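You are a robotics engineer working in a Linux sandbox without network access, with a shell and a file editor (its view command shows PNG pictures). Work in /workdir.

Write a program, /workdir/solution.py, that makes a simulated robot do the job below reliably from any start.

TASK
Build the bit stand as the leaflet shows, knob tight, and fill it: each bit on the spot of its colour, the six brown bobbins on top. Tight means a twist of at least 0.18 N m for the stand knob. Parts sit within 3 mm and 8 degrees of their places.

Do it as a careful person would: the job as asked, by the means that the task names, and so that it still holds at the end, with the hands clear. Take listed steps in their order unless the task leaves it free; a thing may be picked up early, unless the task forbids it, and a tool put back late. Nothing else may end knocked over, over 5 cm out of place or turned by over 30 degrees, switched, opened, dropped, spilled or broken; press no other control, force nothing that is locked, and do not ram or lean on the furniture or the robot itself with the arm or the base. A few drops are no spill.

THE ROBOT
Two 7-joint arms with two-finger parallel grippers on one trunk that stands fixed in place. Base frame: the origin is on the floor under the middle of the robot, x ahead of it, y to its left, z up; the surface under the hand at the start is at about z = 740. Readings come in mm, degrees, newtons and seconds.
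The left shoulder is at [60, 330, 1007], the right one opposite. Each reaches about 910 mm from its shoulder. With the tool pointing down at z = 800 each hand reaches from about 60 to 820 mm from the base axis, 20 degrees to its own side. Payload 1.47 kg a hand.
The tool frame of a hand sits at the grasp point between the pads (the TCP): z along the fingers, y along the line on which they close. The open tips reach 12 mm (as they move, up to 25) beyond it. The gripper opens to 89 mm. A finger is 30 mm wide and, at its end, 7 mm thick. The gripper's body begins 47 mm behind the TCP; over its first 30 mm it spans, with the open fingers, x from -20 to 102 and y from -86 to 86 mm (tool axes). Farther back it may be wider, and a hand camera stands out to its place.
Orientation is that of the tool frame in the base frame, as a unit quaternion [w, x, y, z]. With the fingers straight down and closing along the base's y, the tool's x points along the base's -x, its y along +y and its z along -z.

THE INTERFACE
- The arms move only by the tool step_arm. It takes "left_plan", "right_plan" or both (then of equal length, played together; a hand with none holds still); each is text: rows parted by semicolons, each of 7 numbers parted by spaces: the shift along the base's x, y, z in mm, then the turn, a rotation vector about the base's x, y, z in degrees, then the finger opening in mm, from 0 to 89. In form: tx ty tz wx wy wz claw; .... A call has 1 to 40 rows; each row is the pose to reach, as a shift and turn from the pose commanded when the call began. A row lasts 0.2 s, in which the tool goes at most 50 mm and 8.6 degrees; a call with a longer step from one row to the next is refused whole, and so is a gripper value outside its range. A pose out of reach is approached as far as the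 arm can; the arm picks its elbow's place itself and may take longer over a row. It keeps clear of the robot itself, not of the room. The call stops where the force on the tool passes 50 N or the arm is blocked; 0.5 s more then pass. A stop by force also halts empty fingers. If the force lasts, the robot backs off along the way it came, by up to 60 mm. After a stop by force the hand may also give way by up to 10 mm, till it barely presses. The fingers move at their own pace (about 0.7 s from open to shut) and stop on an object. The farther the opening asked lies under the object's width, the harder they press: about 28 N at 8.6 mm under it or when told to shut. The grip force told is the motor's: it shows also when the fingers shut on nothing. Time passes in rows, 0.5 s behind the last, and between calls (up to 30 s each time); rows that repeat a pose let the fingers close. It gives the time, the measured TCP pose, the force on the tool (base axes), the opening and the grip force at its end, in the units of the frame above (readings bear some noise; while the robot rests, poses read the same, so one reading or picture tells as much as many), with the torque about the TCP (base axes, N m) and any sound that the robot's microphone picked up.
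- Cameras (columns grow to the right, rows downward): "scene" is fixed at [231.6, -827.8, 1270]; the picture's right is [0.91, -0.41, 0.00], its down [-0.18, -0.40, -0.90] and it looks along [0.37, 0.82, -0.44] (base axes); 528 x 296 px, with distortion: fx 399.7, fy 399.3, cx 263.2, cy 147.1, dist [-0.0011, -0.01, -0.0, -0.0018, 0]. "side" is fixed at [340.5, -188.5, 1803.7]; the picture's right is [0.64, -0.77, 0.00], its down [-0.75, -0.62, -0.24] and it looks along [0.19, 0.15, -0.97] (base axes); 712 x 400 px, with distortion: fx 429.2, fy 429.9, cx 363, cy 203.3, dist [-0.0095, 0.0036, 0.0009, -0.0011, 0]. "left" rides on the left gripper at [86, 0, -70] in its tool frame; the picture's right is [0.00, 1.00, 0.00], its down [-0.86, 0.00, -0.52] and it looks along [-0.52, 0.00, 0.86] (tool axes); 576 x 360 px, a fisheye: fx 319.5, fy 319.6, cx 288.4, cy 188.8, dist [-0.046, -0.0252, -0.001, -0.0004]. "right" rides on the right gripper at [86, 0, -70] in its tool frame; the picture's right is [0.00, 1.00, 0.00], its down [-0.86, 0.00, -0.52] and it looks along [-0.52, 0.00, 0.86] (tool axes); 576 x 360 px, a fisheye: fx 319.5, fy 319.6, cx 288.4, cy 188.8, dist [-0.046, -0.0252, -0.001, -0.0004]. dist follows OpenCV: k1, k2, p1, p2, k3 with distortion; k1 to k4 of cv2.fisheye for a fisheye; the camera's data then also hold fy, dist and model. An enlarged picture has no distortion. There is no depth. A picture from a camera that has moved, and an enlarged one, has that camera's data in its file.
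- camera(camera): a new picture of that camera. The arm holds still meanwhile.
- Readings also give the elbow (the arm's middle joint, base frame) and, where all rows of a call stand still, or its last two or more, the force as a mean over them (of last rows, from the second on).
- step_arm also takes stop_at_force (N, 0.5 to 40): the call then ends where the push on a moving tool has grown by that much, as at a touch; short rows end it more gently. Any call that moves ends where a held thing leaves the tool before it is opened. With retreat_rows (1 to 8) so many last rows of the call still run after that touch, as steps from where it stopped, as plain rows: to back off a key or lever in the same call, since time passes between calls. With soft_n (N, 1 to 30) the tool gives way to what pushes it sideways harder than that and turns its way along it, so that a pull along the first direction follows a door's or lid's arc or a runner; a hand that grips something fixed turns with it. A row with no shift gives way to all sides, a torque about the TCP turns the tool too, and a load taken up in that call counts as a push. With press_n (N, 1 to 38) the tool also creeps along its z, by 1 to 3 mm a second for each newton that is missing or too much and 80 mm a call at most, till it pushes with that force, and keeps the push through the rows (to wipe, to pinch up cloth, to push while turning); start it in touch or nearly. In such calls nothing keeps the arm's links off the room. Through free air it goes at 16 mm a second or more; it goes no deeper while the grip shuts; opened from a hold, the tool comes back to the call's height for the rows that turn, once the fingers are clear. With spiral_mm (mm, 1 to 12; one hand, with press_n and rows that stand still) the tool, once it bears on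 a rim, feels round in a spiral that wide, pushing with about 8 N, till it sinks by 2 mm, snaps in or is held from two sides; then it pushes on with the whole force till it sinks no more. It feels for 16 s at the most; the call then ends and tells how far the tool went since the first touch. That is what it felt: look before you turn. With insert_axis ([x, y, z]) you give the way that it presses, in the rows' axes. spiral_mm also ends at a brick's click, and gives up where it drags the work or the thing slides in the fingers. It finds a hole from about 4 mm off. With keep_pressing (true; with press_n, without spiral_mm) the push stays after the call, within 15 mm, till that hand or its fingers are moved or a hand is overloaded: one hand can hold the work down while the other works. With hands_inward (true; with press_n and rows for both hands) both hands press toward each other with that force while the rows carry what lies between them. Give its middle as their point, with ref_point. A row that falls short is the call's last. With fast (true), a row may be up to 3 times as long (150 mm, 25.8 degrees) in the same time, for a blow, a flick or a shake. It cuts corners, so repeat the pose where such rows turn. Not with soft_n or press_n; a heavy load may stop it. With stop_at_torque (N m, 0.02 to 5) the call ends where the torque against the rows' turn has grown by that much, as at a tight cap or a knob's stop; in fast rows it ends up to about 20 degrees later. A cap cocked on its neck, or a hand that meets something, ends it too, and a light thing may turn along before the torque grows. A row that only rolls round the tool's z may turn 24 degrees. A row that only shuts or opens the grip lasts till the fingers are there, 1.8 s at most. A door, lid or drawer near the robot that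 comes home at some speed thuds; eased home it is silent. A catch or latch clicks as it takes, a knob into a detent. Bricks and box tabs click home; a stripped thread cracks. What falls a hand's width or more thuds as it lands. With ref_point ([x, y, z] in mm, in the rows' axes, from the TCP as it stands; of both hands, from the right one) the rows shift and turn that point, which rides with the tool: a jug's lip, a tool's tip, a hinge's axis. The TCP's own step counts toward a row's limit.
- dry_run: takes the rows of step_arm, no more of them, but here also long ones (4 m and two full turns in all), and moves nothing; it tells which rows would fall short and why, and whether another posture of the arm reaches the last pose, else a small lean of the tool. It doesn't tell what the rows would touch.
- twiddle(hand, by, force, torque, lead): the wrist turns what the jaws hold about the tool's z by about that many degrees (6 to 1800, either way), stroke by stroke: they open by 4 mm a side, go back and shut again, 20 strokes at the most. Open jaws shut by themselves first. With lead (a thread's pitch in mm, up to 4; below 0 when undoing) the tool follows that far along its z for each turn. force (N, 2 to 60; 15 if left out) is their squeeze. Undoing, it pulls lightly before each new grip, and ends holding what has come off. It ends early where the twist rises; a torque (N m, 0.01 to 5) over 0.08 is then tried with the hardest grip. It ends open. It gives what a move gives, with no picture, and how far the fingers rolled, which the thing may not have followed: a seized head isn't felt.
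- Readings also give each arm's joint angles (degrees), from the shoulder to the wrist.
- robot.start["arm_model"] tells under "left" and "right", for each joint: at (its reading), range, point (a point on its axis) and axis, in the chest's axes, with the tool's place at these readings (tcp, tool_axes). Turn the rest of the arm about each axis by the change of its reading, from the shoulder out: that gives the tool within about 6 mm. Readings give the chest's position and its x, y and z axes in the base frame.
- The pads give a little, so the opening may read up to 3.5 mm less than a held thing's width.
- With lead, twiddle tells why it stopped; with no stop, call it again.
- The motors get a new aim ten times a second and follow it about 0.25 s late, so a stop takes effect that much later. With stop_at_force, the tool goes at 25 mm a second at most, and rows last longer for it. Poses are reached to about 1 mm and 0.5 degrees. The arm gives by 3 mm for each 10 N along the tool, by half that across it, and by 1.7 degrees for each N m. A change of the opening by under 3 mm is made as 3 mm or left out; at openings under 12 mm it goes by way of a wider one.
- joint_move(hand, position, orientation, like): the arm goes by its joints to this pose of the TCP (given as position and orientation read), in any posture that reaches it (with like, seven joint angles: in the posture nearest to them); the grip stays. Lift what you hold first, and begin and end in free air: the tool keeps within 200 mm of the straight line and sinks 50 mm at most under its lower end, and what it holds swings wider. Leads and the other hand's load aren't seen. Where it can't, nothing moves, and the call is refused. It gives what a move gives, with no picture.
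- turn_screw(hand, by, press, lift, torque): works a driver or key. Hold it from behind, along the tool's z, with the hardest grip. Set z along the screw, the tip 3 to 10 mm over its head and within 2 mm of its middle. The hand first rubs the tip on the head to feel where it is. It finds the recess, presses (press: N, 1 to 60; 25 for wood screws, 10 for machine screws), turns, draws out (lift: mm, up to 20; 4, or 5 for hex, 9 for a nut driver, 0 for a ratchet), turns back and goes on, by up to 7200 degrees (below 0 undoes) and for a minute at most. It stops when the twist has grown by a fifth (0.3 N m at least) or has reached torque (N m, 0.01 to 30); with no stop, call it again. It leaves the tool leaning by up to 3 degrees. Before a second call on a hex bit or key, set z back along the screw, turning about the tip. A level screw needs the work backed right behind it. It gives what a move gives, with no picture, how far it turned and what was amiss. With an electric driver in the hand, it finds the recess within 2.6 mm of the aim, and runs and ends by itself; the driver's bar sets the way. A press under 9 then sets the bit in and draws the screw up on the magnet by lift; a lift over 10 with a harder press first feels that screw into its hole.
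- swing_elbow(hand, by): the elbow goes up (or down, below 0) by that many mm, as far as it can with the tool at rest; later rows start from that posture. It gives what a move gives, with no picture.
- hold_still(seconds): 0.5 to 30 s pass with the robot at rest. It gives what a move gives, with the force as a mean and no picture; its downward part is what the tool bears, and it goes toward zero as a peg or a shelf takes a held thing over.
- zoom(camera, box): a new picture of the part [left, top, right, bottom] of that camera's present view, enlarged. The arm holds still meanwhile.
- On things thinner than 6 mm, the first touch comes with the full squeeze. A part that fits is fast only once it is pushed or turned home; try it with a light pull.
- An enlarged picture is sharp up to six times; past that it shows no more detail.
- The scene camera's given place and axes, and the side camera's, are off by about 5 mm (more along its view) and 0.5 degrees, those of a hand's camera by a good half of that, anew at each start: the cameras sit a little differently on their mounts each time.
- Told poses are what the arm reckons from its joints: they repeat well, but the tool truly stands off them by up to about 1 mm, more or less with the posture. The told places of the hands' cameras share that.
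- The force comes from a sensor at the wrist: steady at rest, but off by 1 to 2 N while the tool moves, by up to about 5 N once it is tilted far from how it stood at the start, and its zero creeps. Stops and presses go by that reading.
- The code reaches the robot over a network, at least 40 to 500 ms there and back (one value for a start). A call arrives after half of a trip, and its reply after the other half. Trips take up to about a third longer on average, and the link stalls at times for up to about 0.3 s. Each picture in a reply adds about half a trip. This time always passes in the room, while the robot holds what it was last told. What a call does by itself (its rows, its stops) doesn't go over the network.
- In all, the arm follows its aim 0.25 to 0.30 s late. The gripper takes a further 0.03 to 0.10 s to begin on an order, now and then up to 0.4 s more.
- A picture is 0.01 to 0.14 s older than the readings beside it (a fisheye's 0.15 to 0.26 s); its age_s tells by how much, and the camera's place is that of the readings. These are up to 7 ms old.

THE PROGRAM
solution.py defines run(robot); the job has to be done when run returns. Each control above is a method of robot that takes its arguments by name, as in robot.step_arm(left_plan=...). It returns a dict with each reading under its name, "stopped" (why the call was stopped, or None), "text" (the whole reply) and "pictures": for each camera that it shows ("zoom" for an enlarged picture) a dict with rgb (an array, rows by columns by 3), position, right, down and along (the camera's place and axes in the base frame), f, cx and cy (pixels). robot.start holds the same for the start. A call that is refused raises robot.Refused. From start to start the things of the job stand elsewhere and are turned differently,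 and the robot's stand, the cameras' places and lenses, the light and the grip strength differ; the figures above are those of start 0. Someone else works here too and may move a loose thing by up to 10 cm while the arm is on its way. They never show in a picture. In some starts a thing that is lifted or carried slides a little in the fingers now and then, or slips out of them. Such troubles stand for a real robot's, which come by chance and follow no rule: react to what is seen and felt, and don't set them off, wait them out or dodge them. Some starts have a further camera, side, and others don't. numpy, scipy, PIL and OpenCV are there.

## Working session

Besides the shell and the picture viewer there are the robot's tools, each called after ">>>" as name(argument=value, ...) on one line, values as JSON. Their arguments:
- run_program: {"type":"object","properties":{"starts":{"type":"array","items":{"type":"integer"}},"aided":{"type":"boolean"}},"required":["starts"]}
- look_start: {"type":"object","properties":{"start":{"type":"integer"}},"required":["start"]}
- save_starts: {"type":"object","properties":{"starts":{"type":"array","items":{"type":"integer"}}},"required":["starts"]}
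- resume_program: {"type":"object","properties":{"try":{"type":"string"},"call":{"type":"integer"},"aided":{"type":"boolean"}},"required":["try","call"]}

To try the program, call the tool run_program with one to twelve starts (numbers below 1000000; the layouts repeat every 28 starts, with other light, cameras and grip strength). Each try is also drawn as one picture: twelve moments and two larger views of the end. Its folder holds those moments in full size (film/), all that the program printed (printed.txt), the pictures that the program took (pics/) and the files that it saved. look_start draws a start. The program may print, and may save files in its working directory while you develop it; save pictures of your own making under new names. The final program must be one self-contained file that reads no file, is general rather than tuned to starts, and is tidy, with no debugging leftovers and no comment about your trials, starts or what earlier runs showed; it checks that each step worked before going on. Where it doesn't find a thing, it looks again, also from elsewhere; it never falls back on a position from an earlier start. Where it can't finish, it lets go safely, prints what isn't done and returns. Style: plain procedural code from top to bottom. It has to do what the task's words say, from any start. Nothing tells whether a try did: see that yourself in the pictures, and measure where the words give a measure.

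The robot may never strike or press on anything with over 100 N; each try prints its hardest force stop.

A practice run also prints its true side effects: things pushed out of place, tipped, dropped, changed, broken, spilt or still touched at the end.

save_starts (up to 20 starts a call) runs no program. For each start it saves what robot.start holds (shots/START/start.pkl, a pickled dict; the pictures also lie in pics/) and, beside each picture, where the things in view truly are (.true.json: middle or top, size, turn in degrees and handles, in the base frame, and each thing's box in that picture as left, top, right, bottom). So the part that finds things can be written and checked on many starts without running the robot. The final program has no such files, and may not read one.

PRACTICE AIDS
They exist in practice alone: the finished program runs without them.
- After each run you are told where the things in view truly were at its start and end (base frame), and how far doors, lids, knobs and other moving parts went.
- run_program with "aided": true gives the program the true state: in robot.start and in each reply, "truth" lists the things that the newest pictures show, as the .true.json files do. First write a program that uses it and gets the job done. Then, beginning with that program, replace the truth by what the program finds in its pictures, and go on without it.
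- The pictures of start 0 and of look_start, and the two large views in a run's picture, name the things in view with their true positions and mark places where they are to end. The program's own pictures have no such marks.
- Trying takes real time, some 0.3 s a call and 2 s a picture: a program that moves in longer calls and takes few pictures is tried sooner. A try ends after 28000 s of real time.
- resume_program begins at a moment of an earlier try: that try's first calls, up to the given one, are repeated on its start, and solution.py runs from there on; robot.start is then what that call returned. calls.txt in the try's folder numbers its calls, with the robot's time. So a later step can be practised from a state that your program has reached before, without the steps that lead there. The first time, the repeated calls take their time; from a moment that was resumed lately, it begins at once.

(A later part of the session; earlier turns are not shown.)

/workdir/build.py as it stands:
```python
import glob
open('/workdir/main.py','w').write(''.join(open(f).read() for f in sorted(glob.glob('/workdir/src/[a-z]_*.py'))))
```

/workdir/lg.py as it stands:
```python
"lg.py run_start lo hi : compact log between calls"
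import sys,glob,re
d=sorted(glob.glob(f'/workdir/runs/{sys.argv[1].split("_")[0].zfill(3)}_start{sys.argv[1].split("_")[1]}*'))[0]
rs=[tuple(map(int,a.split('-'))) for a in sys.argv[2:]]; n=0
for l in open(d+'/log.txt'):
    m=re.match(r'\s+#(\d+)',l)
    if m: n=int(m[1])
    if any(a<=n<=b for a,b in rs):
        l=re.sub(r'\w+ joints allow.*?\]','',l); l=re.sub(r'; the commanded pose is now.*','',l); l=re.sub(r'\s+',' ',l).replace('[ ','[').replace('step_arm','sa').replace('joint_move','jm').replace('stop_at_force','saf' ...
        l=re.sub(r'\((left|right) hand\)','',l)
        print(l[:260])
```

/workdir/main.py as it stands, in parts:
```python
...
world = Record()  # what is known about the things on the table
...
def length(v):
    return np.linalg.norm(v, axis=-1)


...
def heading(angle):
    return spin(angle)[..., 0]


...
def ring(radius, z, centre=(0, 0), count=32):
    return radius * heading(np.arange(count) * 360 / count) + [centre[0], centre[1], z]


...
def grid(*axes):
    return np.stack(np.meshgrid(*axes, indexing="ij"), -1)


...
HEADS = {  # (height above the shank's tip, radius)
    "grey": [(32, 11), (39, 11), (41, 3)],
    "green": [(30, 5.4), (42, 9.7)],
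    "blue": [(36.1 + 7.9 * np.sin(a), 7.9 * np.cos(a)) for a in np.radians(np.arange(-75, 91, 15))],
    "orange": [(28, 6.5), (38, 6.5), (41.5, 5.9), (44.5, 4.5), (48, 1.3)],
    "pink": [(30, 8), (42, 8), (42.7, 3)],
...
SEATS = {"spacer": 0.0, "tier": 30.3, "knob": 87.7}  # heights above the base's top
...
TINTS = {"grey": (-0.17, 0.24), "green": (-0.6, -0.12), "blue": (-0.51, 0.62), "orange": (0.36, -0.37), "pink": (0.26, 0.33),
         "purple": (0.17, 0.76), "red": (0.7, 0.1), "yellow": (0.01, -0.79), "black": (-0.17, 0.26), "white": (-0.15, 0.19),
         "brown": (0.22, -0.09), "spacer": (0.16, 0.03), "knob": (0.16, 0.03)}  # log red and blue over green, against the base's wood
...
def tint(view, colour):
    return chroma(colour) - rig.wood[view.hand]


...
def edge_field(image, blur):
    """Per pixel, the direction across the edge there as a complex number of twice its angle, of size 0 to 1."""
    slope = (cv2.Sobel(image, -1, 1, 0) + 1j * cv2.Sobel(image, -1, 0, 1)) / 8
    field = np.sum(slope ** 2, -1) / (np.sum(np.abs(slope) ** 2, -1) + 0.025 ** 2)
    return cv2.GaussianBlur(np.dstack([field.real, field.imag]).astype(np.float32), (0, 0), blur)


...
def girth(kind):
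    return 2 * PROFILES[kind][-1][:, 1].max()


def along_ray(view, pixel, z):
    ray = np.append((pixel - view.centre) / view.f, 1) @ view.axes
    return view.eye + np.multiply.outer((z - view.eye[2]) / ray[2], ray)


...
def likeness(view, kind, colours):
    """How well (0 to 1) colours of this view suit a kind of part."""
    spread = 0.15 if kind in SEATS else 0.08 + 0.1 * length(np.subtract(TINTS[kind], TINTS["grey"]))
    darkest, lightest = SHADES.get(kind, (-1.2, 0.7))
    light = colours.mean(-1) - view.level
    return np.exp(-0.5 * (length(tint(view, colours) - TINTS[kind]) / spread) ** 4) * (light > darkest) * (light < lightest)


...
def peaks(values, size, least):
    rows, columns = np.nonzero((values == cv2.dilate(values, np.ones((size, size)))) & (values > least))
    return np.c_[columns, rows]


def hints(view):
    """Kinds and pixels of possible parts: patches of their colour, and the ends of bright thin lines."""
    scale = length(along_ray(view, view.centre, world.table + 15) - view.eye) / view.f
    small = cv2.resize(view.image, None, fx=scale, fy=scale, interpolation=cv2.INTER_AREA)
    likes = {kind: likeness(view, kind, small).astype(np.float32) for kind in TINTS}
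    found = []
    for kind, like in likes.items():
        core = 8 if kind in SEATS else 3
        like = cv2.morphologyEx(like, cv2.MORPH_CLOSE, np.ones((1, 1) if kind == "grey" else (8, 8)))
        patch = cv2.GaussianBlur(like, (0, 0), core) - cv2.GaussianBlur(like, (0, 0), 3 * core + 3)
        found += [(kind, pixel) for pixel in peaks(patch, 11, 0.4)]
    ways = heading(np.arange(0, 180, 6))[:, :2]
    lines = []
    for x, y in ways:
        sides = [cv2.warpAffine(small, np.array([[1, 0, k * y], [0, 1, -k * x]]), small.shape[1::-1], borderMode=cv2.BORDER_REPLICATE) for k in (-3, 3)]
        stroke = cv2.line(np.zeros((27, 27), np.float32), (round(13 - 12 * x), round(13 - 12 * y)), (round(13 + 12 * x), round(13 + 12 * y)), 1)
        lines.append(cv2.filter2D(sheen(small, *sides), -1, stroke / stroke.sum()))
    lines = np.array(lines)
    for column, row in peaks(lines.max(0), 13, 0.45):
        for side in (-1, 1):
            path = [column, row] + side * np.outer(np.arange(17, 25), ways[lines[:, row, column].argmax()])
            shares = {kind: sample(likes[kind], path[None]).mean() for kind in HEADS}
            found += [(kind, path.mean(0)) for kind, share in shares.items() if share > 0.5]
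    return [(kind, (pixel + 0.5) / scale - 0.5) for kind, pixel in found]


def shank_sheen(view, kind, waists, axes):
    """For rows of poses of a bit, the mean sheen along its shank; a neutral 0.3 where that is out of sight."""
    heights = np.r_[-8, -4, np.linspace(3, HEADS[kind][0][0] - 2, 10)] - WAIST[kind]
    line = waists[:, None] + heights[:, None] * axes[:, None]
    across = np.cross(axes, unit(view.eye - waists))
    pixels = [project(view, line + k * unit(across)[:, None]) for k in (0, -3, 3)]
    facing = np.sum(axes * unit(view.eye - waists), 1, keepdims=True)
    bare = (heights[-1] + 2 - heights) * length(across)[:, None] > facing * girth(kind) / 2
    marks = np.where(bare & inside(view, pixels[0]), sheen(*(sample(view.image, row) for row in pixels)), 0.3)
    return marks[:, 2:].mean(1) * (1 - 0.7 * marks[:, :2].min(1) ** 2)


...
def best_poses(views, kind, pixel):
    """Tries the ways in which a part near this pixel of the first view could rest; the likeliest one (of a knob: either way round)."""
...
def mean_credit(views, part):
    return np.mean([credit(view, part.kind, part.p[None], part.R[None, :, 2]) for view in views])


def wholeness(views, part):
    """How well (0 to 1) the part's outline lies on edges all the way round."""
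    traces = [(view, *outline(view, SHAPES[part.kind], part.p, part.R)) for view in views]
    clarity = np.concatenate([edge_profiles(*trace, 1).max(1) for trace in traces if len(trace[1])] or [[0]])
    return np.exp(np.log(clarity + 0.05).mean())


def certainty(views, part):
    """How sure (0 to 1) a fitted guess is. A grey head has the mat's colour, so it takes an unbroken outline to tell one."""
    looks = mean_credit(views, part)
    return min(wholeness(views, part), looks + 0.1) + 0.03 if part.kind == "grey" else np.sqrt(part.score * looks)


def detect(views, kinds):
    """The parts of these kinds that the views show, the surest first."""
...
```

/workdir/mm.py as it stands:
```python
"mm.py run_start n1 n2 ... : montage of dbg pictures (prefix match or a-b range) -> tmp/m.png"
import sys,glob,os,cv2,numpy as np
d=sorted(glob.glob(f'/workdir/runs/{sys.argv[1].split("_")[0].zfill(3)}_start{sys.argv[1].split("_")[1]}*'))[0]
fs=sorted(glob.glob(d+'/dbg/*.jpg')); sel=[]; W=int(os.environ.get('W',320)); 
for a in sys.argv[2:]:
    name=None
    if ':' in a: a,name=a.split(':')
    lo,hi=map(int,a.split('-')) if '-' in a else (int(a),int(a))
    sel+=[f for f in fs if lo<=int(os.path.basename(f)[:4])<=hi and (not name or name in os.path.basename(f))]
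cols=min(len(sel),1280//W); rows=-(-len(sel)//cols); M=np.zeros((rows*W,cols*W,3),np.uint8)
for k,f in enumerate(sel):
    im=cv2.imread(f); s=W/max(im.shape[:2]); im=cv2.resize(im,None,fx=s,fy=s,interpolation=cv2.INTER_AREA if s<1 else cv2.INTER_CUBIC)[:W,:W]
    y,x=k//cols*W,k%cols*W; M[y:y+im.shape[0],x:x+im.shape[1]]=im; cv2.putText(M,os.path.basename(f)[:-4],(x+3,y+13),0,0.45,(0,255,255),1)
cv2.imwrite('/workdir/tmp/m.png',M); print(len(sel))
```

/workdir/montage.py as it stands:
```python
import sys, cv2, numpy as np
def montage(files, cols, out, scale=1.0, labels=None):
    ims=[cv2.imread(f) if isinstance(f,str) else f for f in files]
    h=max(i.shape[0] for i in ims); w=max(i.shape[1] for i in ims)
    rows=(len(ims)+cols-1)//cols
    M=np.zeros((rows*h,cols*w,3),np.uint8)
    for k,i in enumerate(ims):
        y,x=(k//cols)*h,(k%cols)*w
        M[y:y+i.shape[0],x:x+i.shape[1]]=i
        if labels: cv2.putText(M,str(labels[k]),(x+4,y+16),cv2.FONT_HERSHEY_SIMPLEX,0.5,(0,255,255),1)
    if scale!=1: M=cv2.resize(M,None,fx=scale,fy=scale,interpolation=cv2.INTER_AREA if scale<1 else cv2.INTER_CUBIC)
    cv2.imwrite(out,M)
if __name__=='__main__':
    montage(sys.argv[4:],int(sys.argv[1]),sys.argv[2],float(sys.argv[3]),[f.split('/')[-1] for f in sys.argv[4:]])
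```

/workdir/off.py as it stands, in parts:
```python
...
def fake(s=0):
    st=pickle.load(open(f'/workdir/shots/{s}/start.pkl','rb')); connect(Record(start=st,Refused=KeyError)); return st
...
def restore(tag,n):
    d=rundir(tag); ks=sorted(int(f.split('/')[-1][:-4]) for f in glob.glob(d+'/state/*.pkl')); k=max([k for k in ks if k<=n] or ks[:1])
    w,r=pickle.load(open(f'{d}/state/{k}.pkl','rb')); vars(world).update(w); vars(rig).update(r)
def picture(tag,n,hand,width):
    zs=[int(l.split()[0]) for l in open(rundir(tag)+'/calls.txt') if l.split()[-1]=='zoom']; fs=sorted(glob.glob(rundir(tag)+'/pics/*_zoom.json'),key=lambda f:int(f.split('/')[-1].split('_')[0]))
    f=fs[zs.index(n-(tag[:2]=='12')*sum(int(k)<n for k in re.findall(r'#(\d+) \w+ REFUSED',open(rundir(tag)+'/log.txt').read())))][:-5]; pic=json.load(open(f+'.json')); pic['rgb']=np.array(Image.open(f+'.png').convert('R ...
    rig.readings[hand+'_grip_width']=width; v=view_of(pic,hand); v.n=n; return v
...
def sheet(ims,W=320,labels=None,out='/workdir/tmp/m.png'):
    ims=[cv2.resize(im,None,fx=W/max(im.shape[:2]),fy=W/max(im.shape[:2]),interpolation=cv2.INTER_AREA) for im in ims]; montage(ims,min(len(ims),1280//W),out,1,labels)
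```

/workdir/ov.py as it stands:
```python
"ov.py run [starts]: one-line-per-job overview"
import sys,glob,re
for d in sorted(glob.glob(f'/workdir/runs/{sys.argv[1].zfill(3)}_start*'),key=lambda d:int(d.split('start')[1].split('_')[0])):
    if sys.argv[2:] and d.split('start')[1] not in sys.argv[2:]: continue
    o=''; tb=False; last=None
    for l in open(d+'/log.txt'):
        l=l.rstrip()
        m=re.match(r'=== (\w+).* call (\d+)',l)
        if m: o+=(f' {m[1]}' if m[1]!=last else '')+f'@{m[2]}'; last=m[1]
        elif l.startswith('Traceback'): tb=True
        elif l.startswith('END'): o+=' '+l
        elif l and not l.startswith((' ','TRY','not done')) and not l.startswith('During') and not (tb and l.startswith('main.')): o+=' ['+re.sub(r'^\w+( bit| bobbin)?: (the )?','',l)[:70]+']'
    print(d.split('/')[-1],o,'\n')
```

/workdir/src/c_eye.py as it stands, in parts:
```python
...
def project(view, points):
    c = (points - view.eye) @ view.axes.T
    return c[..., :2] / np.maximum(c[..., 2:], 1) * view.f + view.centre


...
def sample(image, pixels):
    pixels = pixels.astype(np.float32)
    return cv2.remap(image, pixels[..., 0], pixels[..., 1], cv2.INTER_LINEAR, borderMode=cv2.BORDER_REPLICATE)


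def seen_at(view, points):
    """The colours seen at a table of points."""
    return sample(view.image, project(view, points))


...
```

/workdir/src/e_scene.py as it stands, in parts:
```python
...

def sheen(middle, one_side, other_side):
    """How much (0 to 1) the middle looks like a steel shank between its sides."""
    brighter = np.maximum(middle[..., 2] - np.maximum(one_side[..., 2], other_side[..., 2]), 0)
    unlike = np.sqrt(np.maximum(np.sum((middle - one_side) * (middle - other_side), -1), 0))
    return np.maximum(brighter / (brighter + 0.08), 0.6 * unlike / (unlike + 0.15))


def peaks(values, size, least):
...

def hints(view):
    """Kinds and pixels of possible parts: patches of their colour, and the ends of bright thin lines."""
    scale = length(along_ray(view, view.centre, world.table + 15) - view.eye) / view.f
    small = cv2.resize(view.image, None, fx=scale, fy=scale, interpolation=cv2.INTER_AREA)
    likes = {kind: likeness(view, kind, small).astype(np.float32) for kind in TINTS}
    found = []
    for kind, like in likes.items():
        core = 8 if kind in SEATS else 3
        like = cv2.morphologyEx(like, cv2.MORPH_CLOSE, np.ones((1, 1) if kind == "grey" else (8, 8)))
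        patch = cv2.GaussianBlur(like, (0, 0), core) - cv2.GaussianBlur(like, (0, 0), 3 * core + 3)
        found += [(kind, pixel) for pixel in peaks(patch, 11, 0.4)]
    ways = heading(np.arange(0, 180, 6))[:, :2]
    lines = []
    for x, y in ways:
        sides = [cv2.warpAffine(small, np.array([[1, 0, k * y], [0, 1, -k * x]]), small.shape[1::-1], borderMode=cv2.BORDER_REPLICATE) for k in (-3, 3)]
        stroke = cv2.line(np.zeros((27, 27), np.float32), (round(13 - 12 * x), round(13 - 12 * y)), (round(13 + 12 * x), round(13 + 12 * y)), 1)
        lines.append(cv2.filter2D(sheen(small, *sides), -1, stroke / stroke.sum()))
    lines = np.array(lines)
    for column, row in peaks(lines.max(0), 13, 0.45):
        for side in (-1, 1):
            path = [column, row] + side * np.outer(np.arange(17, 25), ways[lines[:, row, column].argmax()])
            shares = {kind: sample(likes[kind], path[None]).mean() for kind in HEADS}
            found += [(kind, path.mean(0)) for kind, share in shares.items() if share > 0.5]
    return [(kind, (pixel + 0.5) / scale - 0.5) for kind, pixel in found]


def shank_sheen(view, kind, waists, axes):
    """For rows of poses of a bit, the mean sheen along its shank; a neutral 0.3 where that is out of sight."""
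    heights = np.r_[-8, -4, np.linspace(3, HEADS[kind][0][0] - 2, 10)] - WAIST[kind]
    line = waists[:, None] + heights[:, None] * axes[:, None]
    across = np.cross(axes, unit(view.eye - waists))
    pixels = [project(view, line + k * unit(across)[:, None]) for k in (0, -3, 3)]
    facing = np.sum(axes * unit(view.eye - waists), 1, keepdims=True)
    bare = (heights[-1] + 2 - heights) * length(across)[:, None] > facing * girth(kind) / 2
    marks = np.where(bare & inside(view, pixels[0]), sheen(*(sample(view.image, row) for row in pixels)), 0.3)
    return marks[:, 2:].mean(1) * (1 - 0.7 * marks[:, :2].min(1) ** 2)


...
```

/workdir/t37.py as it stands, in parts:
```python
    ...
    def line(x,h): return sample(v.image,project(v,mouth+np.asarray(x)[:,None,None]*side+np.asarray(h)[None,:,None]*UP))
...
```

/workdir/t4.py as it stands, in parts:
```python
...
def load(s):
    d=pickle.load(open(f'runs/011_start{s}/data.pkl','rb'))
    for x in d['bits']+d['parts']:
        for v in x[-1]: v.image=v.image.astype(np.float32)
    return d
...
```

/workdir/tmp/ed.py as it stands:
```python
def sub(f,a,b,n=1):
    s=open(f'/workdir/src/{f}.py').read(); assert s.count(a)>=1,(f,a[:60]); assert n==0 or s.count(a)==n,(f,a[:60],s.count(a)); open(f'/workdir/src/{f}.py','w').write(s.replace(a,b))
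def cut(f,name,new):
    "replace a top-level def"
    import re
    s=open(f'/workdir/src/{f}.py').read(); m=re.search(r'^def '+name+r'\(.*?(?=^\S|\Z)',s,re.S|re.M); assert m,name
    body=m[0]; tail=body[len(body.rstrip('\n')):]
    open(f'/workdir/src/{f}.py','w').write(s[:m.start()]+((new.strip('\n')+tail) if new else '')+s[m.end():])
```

```bash
cd /workdir/tmp; cat > e3.py <<'E'
from ed import *
cut('e_scene','sheen','''
def sheen(middle, one_side, other_side, dull=0.6):
    """How much (0 to 1) the middle looks like a steel shank between its sides; at most dull if it is no brighter than they."""
    brighter = np.maximum(middle[..., 2] - np.maximum(one_side[..., 2], other_side[..., 2]), 0)
    unlike = np.sqrt(np.maximum(np.sum((middle - one_side) * (middle - other_side), -1), 0))
    return np.maximum(brighter / (brighter + 0.08), dull * unlike / (unlike + 0.15))
''')
sub('e_scene',"sheen(*(sample(view.image, row) for row in pixels)), 0.3)","sheen(*(sample(view.image, row) for row in pixels), dull), 0.3)")
sub('e_scene',"    marks = np.where(bare &","    dull = 0.6 if kind == \"grey\" else 1\n    marks = np.where(bare &")
sub('e_scene','''    ways = heading(np.arange(0, 180, 6))[:, :2]
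''','''    spokes = grid(np.arange(-13, 14), np.arange(-13, 14)) @ [1j, 1]
    circle = (np.abs(np.abs(spokes) - girth("grey") / 2) < 0.8) * np.exp(2j * np.angle(spokes))
    field = edge_field(small, 0.7)
    roundness = cv2.filter2D(field[..., 0], -1, circle.real) + cv2.filter2D(field[..., 1], -1, circle.imag)
    found += [("grey", pixel) for pixel in peaks(roundness / np.abs(circle).sum(), 11, 0.3)]
    ways = heading(np.arange(0, 180, 6))[:, :2]
''')
sub('e_scene','patches of their colour, and the ends of bright thin lines.','patches of their colour, circles, and the ends of bright thin lines.')
E
python e3.py; cd ..; python build.py; cat > t40.py <<'E'
from off import *
fake(7); restore('21_7',125)
for ns in ([125,128],[157]):
    vs=[picture('21_7',n,'left',88.6) for n in ns]
    for v in vs: print([along_ray(v,px,755).round()[:2] for k,px in hints(v) if k=='grey'])
    v=vs[0]; px=project(v,np.array([489,14,755.]))
    print([(g.p,g.R[:,2],g.score) for g in best_poses(vs,'grey',px)])
    for p in detect(vs,{'grey'}): print(p.p,p.R[:,2],p.score,wholeness(vs,p),mean_credit(vs,p))
fake(11); restore('21_11',772)
for ns in ([772,775],[807,810]):
    vs=[picture('21_11',n,'left',88.6) for n in ns]
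    for p in detect(vs,{'green','white'}): print(p.kind,p.p,p.R[:,2],p.score,mean_credit(vs,p),[shank_sheen(v,p.kind,p.p[None],p.R[None,:,2]) for v in vs],[np.median(likeness(v,p.kind,seen_at(v,(p.p+ring(4,0))[None]))) for v in vs],[np.median(tint(v,seen_at(v,(p.p+ring(4,0))[None]))[0],0) for v in vs])
E
python t40.py
```

```text
[array([679.,  -8.]), array([379., -41.]), array([471., 218.]), array([ 606., -102.]), array([ 602., -106.]), array([684.,   4.]), array([618., -54.]), array([ 577., -107.]), array([571., -86.]), array([574., -77.]), array([651.,  29.]), array([682.,  83.]), array([652.,  68.]), array([630.,  42.]), array([557., -44.]), array([607.,  29.]), array([560., -37.]), array([650., 102.]), array([573.,   5.]), array([579.,  26.]), array([549., -12.]), array([649., 144.]), array([589., 100.]), array([589., 142.]), array([490.,  15.]), array([485.,  20.]), array([387., -40.]), array([ 563., -112.]), array([538., -81.]), array([676.,  54.]), array([ 556., -104.]), array([534., -71.]), array([549., -98.]), array([583.,  78.]), array([577., 121.]), array([577., 166.]), array([469.,  -1.]), array([470.,  39.]), array([472., 212.])]
[array([671.,  -4.]), array([ 601., -146.]), array([365., -56.]), array([472., 208.]), array([679.,  18.]), array([ 601., -113.]), array([ 579., -152.]), array([615., -59.]), array([659.,  30.]), array([682.,  81.]), array([649.,  23.]), array([ 579., -114.]), array([644.,  17.]), array([620., -17.]), array([566., -88.]), array([654.,  90.]), array([623.,  37.]), array([628.,  59.]), array([648., 100.]), array([606.,  23.]), array([601.,  17.]), array([552., -48.]), array([565.,  -7.]), array([578.,  20.]), array([601.,  71.]), array([547., -21.]), array([588.,  97.]), array([591., 142.]), array([491.,  15.]), array([485.,  19.]),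 array([368., -53.]), array([697., 117.]), array([675.,  38.]), array([670.,  55.]), array([ 468., -128.]), array([576.,  77.]), array([580., 128.]), array([580., 165.])]
[(array([490.39,  15.39, 755.13]), array([ 0.,  0., -1.]), np.float64(0.550117221672334))]
[490.48  15.2  753.83] [ 0.02  0.02 -1.  ] 0.5732221824091753 0.81538135 0.4432221824091753
[630.94  57.51 757.58] [-1.    0.05  0.02] 0.48232947267842463 0.5274636 0.3523294726784246
[470.98 211.75 761.27] [-0.98 -0.12  0.14] 0.4797971 0.3742168 0.3780400437195277
[array([630.,  75.]), array([539., -93.]), array([619.,  75.]), array([380., -10.]), array([505., 268.]), array([364.,  -2.]), array([472., 247.]), array([643.,  21.]), array([568., -89.]), array([570., -81.]), array([653.,  90.]), array([625.,  38.]), array([628.,  60.]), array([648., 101.]), array([606.,  25.]), array([602.,  18.]), array([559., -41.]), array([553., -48.]), array([648., 144.]), array([572.,  -1.]), array([567.,  -6.]), array([579.,  21.]), array([648., 186.]), array([592., 102.]), array([587., 142.]), array([591., 185.]), array([490.,  15.]), array([673.,  53.]), array([667., 203.]), array([576.,  81.]), array([574., 122.]), array([573., 100.]), array([576., 141.]), array([576., 109.]), array([575., 119.]), array([574., 161.]), array([464., -61.]), array([573., 150.]), array([576., 191.]), array([580., 169.]), array([578., 210.]), array([574., 223.]), array([573., 199.]), array([576., 240.]), array([467.,  73.]), array([356.,  -1.]), array([521., 240.])]
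[(array([489.01,  14.03, 755.13]), array([ 0.,  0., -1.]), np.float64(0.601753234822211))]
[490.48  15.41 754.96] [ 0.04 -0.09 -0.99] 0.6217574196746511 0.8120346 0.49175741967465114
[630.74  59.82 760.62] [-0.98  0.15 -0.09] 0.5697822249300329 0.5556274 0.43978222493003294
[647.21 178.45 764.97] [-0.62 -0.73 -0.31] 0.4625491 0.4325491 0.38686294990910913
green [594.5  164.1  761.73] [-0.56 -0.8   0.2 ] 0.5823817160737812 0.5563374729660638 [array([0.42], dtype=float32), array([0.18], dtype=float32)] [np.float64(0.9957149447279166), np.float64(0.9979856925047685)] [array([-0.56, -0.12]), array([-0.58, -0.13])]
green [594.45 164.22 762.15] [-0.57 -0.8   0.2 ] 0.5774698073865953 0.5529577941190452 [array([0.19], dtype=float32), array([0.39], dtype=float32)] [np.float64(0.9965942739305478), np.float64(0.9978436872734826)] [array([-0.58, -0.13]), array([-0.57, -0.12])]
```

```bash
cd /workdir/tmp; cat > e4.py <<'E'
from ed import *
sub('e_scene',"min(wholeness(views, part), looks + 0.1) + 0.03","min(wholeness(views, part), looks + 0.17) + 0.03")
E
python e4.py; cd ..; python build.py; python bench.py new; cat > bcmp.py <<'E'
from off import *
import sys
A,B=[pickle.load(open(f'tmp/bench_{k}.pkl','rb')) for k in sys.argv[1:3]]; ims=[];lab=[]
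for X,Y,name in((B,A,'+'),(A,B,'-')):
  for r in X:
    if r['score']>.55 and not any(o['tag']==r['tag'] and o['n']==r['n'] and o['kind']==r['kind'] and length(o['p']-r['p'])<5 and o['z']@r['z']>(.9 if r['kind']!='spacer' else -2) and o['score']>.55 for o in Y):
        ims.append(r['crop']); lab.append(f"{name}{r['kind'][:4]}{r['score']*100:.0f} v{r['views']} {r['tag'][3:]}")
print(len(ims)); sheet(ims[:90],128,lab[:90])
E
python bcmp.py old new
```

```text
714 301.4864835739136
grey    true  13 [0.59 0.7  0.71 0.74 0.76] 0.77  other 107 [0.76 0.76 0.76 0.75 0.75 0.75 0.75 0.73 0.72]
green   true  35 [0.48 0.5  0.51 0.51 0.51] 0.61  other 3 [0.47 0.45 0.45]
blue    true  18 [0.7  0.7  0.71 0.72 0.72] 0.78  other 1 [0.45]
orange  true  20 [0.75 0.75 0.75 0.76 0.76] 0.79  other 5 [0.52 0.5  0.48 0.48 0.47]
pink    true  22 [0.66 0.69 0.69 0.71 0.71] 0.76  other 2 [0.75 0.47]
purple  true  22 [0.68 0.69 0.73 0.74 0.74] 0.77  other 8 [0.77 0.74 0.72 0.58 0.51 0.5  0.47 0.46]
red     true  18 [0.76 0.76 0.79 0.79 0.81] 0.82  other 8 [0.8  0.75 0.73 0.72 0.7  0.67 0.56 0.55]
yellow  true  23 [0.72 0.75 0.76 0.76 0.76] 0.79  other 9 [0.82 0.8  0.73 0.71 0.64 0.55 0.52 0.49 0.48]
black   true  32 [0.57 0.78 0.8  0.8  0.8 ] 0.82  other 44 [0.87 0.83 0.82 0.82 0.78 0.74 0.69 0.67 0.65]
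white   true  24 [0.59 0.63 0.65 0.66 0.66] 0.76  other 39 [0.78 0.73 0.73 0.73 0.72 0.66 0.62 0.61 0.59]
brown   true 101 [0.6  0.62 0.63 0.66 0.67] 0.77  other 106 [0.83 0.82 0.82 0.81 0.81 0.81 0.81 0.8  0.8 ]
spacer  true  10 [0.53 0.53 0.58 0.58 0.59] 0.6  other 8 [0.73 0.71 0.7  0.67 0.66 0.65 0.64 0.59]
tier    true  13 [0.83 0.86 0.87 0.9  0.9 ] 0.91  other 5 [0.93 0.93 0.91 0.87 0.46]
knob    true  12 [0.65 0.68 0.69 0.7  0.72] 0.73  other 6 [0.76 0.75 0.74 0.71 0.7  0.69]
72
```

View /workdir/tmp/m.png

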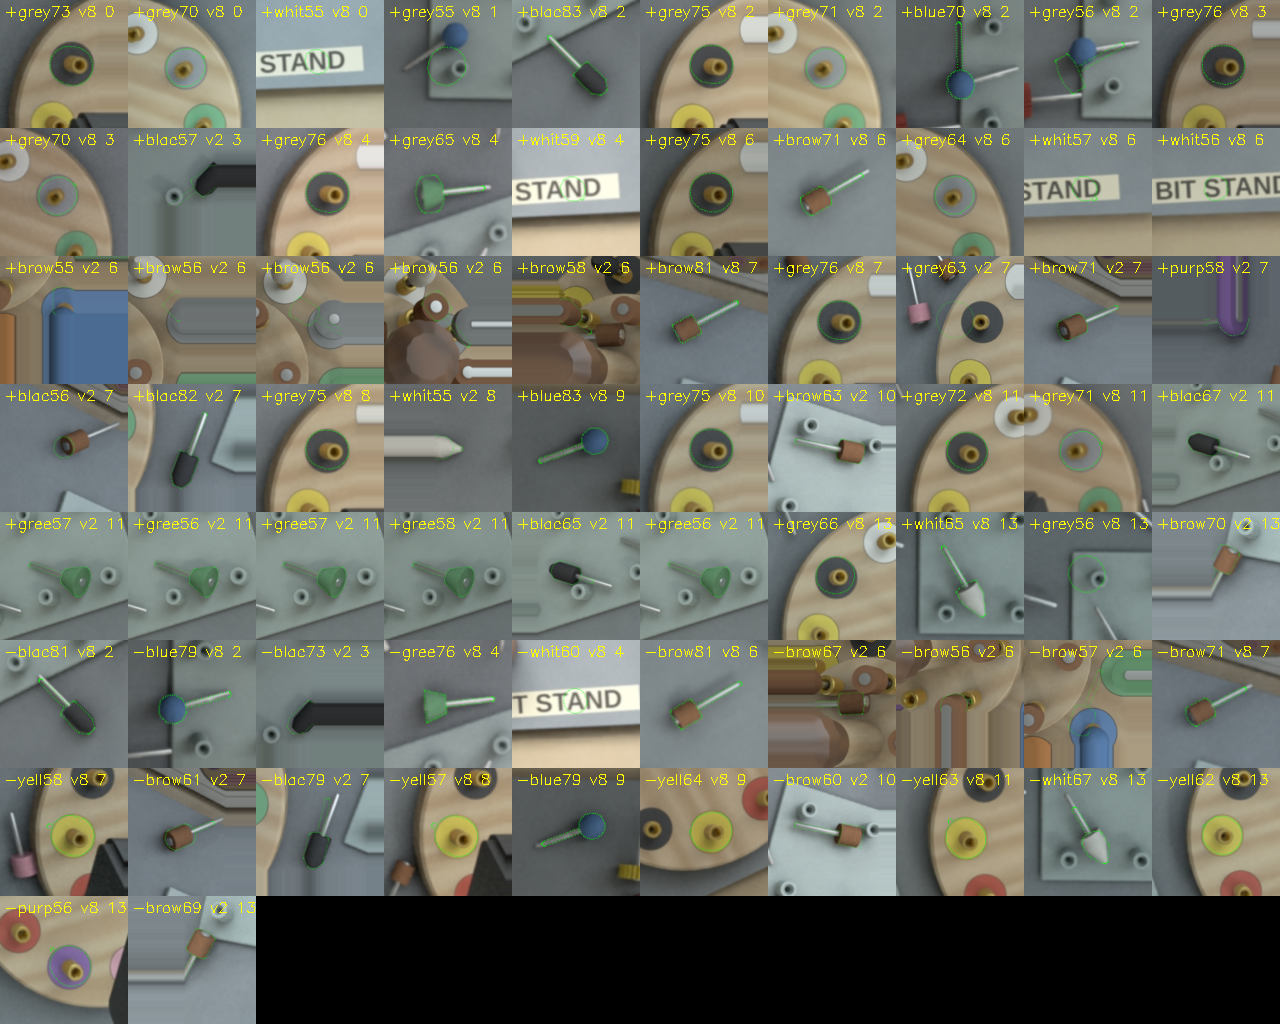

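```bash
cd /workdir/tmp; cat > e5.py <<'E'
from ed import *
cut('e_scene','sheen','''
def sheen(middle, one_side, other_side):
    """How much (0 to 1) the middle looks like a steel shank between its sides."""
    brighter = np.maximum(middle[..., 2] - np.maximum(one_side[..., 2], other_side[..., 2]), 0)
    unlike = np.sqrt(np.maximum(np.sum((middle - one_side) * (middle - other_side), -1), 0))
    return np.maximum(brighter / (brighter + 0.08), 0.6 * unlike / (unlike + 0.15))
''')
sub('e_scene',"for row in pixels), dull), 0.3)","for row in pixels)), 0.3)")
sub('e_scene',"    dull = 0.6 if kind == \"grey\" else 1\n","")
sub('e_scene',"looks + 0.17","looks + 0.12")
s=open('/workdir/src/e_scene.py').read()
a=s.index('def hints(view):'); b=s.index('def shank_sheen')
s=s[:a]+'''def patch_hints(likes):
    """Patches of a part's colour."""
    for kind, like in likes.items():
        core = 8 if kind in SEATS else 3
        like = cv2.morphologyEx(like, cv2.MORPH_CLOSE, np.ones((1, 1) if kind == "grey" else (8, 8)))
        patch = cv2.GaussianBlur(like, (0, 0), core) - cv2.GaussianBlur(like, (0, 0), 3 * core + 3)
        yield from ((kind, pixel) for pixel in peaks(patch, 11, 0.4))


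def disc_hints(image, likes):
    """Grey discs: the grey bit on its head shows nothing else."""
    spokes = grid(np.arange(-13, 14), np.arange(-13, 14)) @ [1j, 1]
    rim = (np.abs(np.abs(spokes) - girth("grey") / 2) < 0.8) * np.exp(2j * np.angle(spokes))
    rim, disc, field = rim / np.abs(rim).sum(), np.abs(spokes) < 9, edge_field(image, 0.7)
    roundness = cv2.filter2D(field[..., 0], -1, rim.real) + cv2.filter2D(field[..., 1], -1, rim.imag)
    grey = cv2.filter2D(likes["grey"], -1, disc / disc.sum()) > 0.85
    yield from (("grey", pixel) for pixel in peaks(roundness * grey, 11, 0.35))


def shank_hints(image, likes):
    """Heads at the ends of bright thin lines."""
    ways, lines = heading(np.arange(0, 180, 6))[:, :2], []
    for x, y in ways:
        shifts = [np.array([[1, 0, k * y], [0, 1, -k * x]]) for k in (-3, 3)]
        sides = [cv2.warpAffine(image, shift, image.shape[1::-1], borderMode=cv2.BORDER_REPLICATE) for shift in shifts]
        stroke = cv2.line(np.zeros((27, 27), np.float32), *((round(13 + k * x), round(13 + k * y)) for k in (-12, 12)), 1)
        lines.append(cv2.filter2D(sheen(image, *sides), -1, stroke / stroke.sum()))
    lines = np.array(lines)
    for column, row in peaks(lines.max(0), 13, 0.45):
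        for side in (-1, 1):
            path = [column, row] + side * np.outer(np.arange(17, 25), ways[lines[:, row, column].argmax()])
            yield from ((kind, path.mean(0)) for kind in HEADS if sample(likes[kind], path[None]).mean() > 0.5)


def hints(view):
    """Kinds and pixels of possible parts, from the picture scaled to a pixel per mm."""
    scale = length(along_ray(view, view.centre, world.table + 15) - view.eye) / view.f
    image = cv2.resize(view.image, None, fx=scale, fy=scale, interpolation=cv2.INTER_AREA)
    likes = {kind: likeness(view, kind, image).astype(np.float32) for kind in TINTS}
    found = [*patch_hints(likes), *disc_hints(image, likes), *shank_hints(image, likes)]
    return [(kind, (pixel + 0.5) / scale - 0.5) for kind, pixel in found]


'''+s[b:]
open('/workdir/src/e_scene.py','w').write(s)
E
python e5.py; cd ..; python build.py; python t40.py | grep -v "^\[array"; python lg.py 21_6 1000-1012 | cut -c1-230; python ov.py 21 2 3 6 | cut -c1-2500; W=420 python mm.py 21_6 1004-1030
```

```text
[(array([490.39,  15.39, 755.13]), array([ 0.,  0., -1.]), np.float64(0.550117221672334))]
[490.48  15.2  753.83] [ 0.02  0.02 -1.  ] 0.5932221824091753 0.81538135 0.4432221824091753
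[470.98 211.75 761.27] [-0.98 -0.12  0.14] 0.4797971 0.3742168 0.3780400437195277
[(array([489.01,  14.03, 755.13]), array([ 0.,  0., -1.]), np.float64(0.601753234822211))]
[490.48  15.41 754.96] [ 0.04 -0.09 -0.99] 0.6417574196746512 0.8120346 0.49175741967465114
green [594.5  164.1  761.73] [-0.56 -0.8   0.2 ] 0.5464183496112595 0.48974882233142514 [array([0.28], dtype=float32), array([0.11], dtype=float32)] [np.float64(0.9957149447279166), np.float64(0.9979856925047685)] [array([-0.56, -0.12]), array([-0.58, -0.13])]
green [594.45 164.22 762.15] [-0.57 -0.8   0.2 ] 0.5424559193307812 0.4879353965135864 [array([0.11], dtype=float32), array([0.26], dtype=float32)] [np.float64(0.9965942739305478), np.float64(0.9978436872734826)] [array([-0.58, -0.13]), array([-0.57, -0.12])]
 #1000 sa r9 {'saf': 9, 'soft_n': 1.5} t2118 p[625.8 3.5 861.4] w12.3 g27.8 F[-2.9 0.2 7.3] M0.01 J[41 42 -3 78 -29 61 -79] 
 sunk [0.92 -1.65 13.77] 
 #1001 sa r3 t2120 p[625.8 3.5 861.5] w17.6 g0.2 F[-0.9 0.2 0.4] M0.05 J[41 42 -3 78 -29 61 -79] 
 #1002 sa r1 t2122 p[625.9 2.9 882.4] w17.6 g0.0 F[-1.1 -0.2 0.3] M0.07 J[41 40 -3 77 -28 64 -80] 
 #1003 sa r1 t2122 p[626.4 3.5 886.3] w17.6 g0.0 F[-1. 0.2 0.6] M0.05 J[41 40 -3 76 -28 65 -81] 
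 seat brown None 
 #1006 sa r6 t2126 p[625.8 2.8 975.4] w17.6 g0.1 F[-1. 0. -0.1] M0.05 J[41 37 -2 68 -27 76 -86] 
brown bobbin: the brown bobbin is not right in its place 
 #1007 sa r3 t2128 p[626. 2.8 975.5] w88.5 g0.1 F[-1.1 0.1 0.2] M0.05 J[41 37 -2 68 -27 76 -86] 
 #1008 jm r t2131 p[597.9 -116.3 982.1] w88.5 g0.1 F[-0.7 0. 0.1] M-0.03 J[21 3 -2 124 44 25 -39] 
 #1011 jm r t2135 p[548.2 -19.7 981.3] w88.5 g0.0 F[-0.7 -0.1 0.1] M0.01 J[35 3 -1 124 -41 23 36] 
 fit find_base n[1010, 1013] d[-0.3 0.36 0. ] t[0. 0. -0.16] s0.53 
 fit find_base n[1010, 1013] d[-0.04 0.03 0. ] t[0. 0. -0.02] s0.78 
 fit find_stand n[1010, 1013] d[-0.19 -0.04 1.2 ] t[0. 0. -0.16] s0.70 
=== brown bobbin call 1013 t2136 real 2658 cpu 96 
021_start2  grey@67 green@103 blue@141 orange@177@202 pink@243@267 purple@315 red@362@386 yellow@425 black@480 white@519 [part slipped out of the fingers]@542 [white part is hemmed in]@562 [list index out of range] END calls 568 real 1252 cpu 60 

021_start3  grey@67@91 green@130@160 blue@201@225 orange@260@287 pink@323 purple@360 red@399@423 yellow@477@527 black@563@587 white@624 spacer@659 tier@724 knob@765 brown@829@852@889@913 [brown bobbin is not right in its place]@975@998@1033@1064@1102@1143@1167@1205 [brown part is hemmed in]@1237 [brown part is hemmed in]@1243 [brown part is hemmed in]@1249 [brown part is hemmed in]@1255 [brown part is hemmed in]@1261 [brown part is hemmed in]@1267 [brown part is hemmed in]@1273 [brown part is hemmed in]@1279 [brown part is hemmed in]@1285 [brown part is hemmed in]@1291 [brown part is hemmed in]@1297 [brown part is hemmed in]@1303 [brown part is hemmed in]@1309 [brown part is hemmed in] END calls 1316 real 3060 cpu 166 

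021_start6  grey@67@90 green@131@155 blue@193 orange@229 pink@266 purple@301@325 red@362@386 yellow@423@447 black@483 [black bit does not go into its socket]@569 [black part is not where it was]@583 white@633@657 [white bit is not right in its place]@701 spacer@707 [spacer is not right in its place]@784 tier@790 knob@828 brown@895@920@958 [brown bobbin is not right in its place]@1013@1048 [left hand did not get where it was sent] [left hand did not get where it was sent] [left hand did not get where it was sent]@1117@1159@1197 [brown bobbin does not go into its socket]@1285@1329@1342@1355 [right arm was stopped on its way]@1380@1416@1454 [no loose brown part is in sight]@1561 [no loose brown part is in sight]@1660 [no loose brown part is in sight]@1708 [no loose brown part is in sight]@1812 [no loose brown part is in sight]@1917 [no loose brown part is in sight]@2016 [no loose brown part is in sight]@2105 [no loose brown part is in sight] [dev.Cut: too many setbacks] END calls 2153 real 4295 cpu 217 

8
```

```bash
cd /workdir; ls runs/021_start2/dbg | grep peer | tail -6 | tr '\n' ' '; ls runs/021_start3/dbg | grep peer | awk -F_ '$1>960 && $1<1250' | tr '\n' ' '; echo;  ls runs/021_start6/dbg | grep peer | awk -F_ '$1>1000 && $1<1560' | tr '\n' ' '; W=420 python mm.py 21_2 545-568:peer; cp tmp/m.png tmp/m1.png;  W=420 python mm.py 21_3 1230-1237:peer 972-975:peer; cp tmp/m.png tmp/m2.png; W=420 python mm.py 21_6 1010 1013 1455-1460:peer; python -c "
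import cv2,numpy as np
a=[cv2.imread('/workdir/tmp/'+f)[:420,:1260] for f in ('m1.png','m2.png','m.png')]
cv2.imwrite('/workdir/tmp/m.png',np.vstack([np.pad(x,((0,0),(0,1260-x.shape[1]),(0,0))) for x in a]))"
```

```text
0553_peer.jpg 0556_peer.jpg 0559_peer.jpg 0562_peer.jpg 0565_peer.jpg 0568_peer.jpg 0972_peer.jpg 0975_peer.jpg 0978_peer.jpg 0981_peer.jpg 1002_peer.jpg 1005_peer.jpg 1037_peer.jpg 1040_peer.jpg 1044_peer.jpg 1047_peer.jpg 1068_peer.jpg 1071_peer.jpg 1106_peer.jpg 1109_peer.jpg 1147_peer.jpg 1150_peer.jpg 1171_peer.jpg 1174_peer.jpg 1209_peer.jpg 1212_peer.jpg 1215_peer.jpg 1218_peer.jpg 1222_peer.jpg 1225_peer.jpg 1228_peer.jpg 1231_peer.jpg 1234_peer.jpg 1237_peer.jpg 1240_peer.jpg 1243_peer.jpg 1246_peer.jpg 1249_peer.jpg 
1010_peer.jpg 1013_peer.jpg 1016_peer.jpg 1019_peer.jpg 1022_peer.jpg 1025_peer.jpg 1028_peer.jpg 1031_peer.jpg 1052_peer.jpg 1055_peer.jpg 1081_peer.jpg 1084_peer.jpg 1094_peer.jpg 1097_peer.jpg 1114_peer.jpg 1117_peer.jpg 1120_peer.jpg 1123_peer.jpg 1128_peer.jpg 1131_peer.jpg 1163_peer.jpg 1166_peer.jpg 1201_peer.jpg 1204_peer.jpg 1290_peer.jpg 1293_peer.jpg 1296_peer.jpg 1299_peer.jpg 1333_peer.jpg 1336_peer.jpg 1346_peer.jpg 1349_peer.jpg 1359_peer.jpg 1362_peer.jpg 1384_peer.jpg 1387_peer.jpg 1390_peer.jpg 1393_peer.jpg 1396_peer.jpg 1399_peer.jpg 1420_peer.jpg 1423_peer.jpg 1458_peer.jpg 1461_peer.jpg 1464_peer.jpg 1467_peer.jpg 1472_peer.jpg 1475_peer.jpg 1478_peer.jpg 1481_peer.jpg 1485_peer.jpg 1488_peer.jpg 1491_peer.jpg 1494_peer.jpg 1498_peer.jpg 1501_peer.jpg 1505_peer.jpg 1508_peer.jpg 1511_peer.jpg 1514_peer.jpg 1517_peer.jpg 1520_peer.jpg 1523_peer.jpg 1526_peer.jpg 1530_peer.jpg 1533_peer.jpg 1536_peer.jpg 1540_peer.jpg 1543_peer.jpg 1546_peer.jpg 1549_peer.jpg 1552_peer.jpg 1555_peer.jpg 1558_peer.jpg 8
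5
3
```

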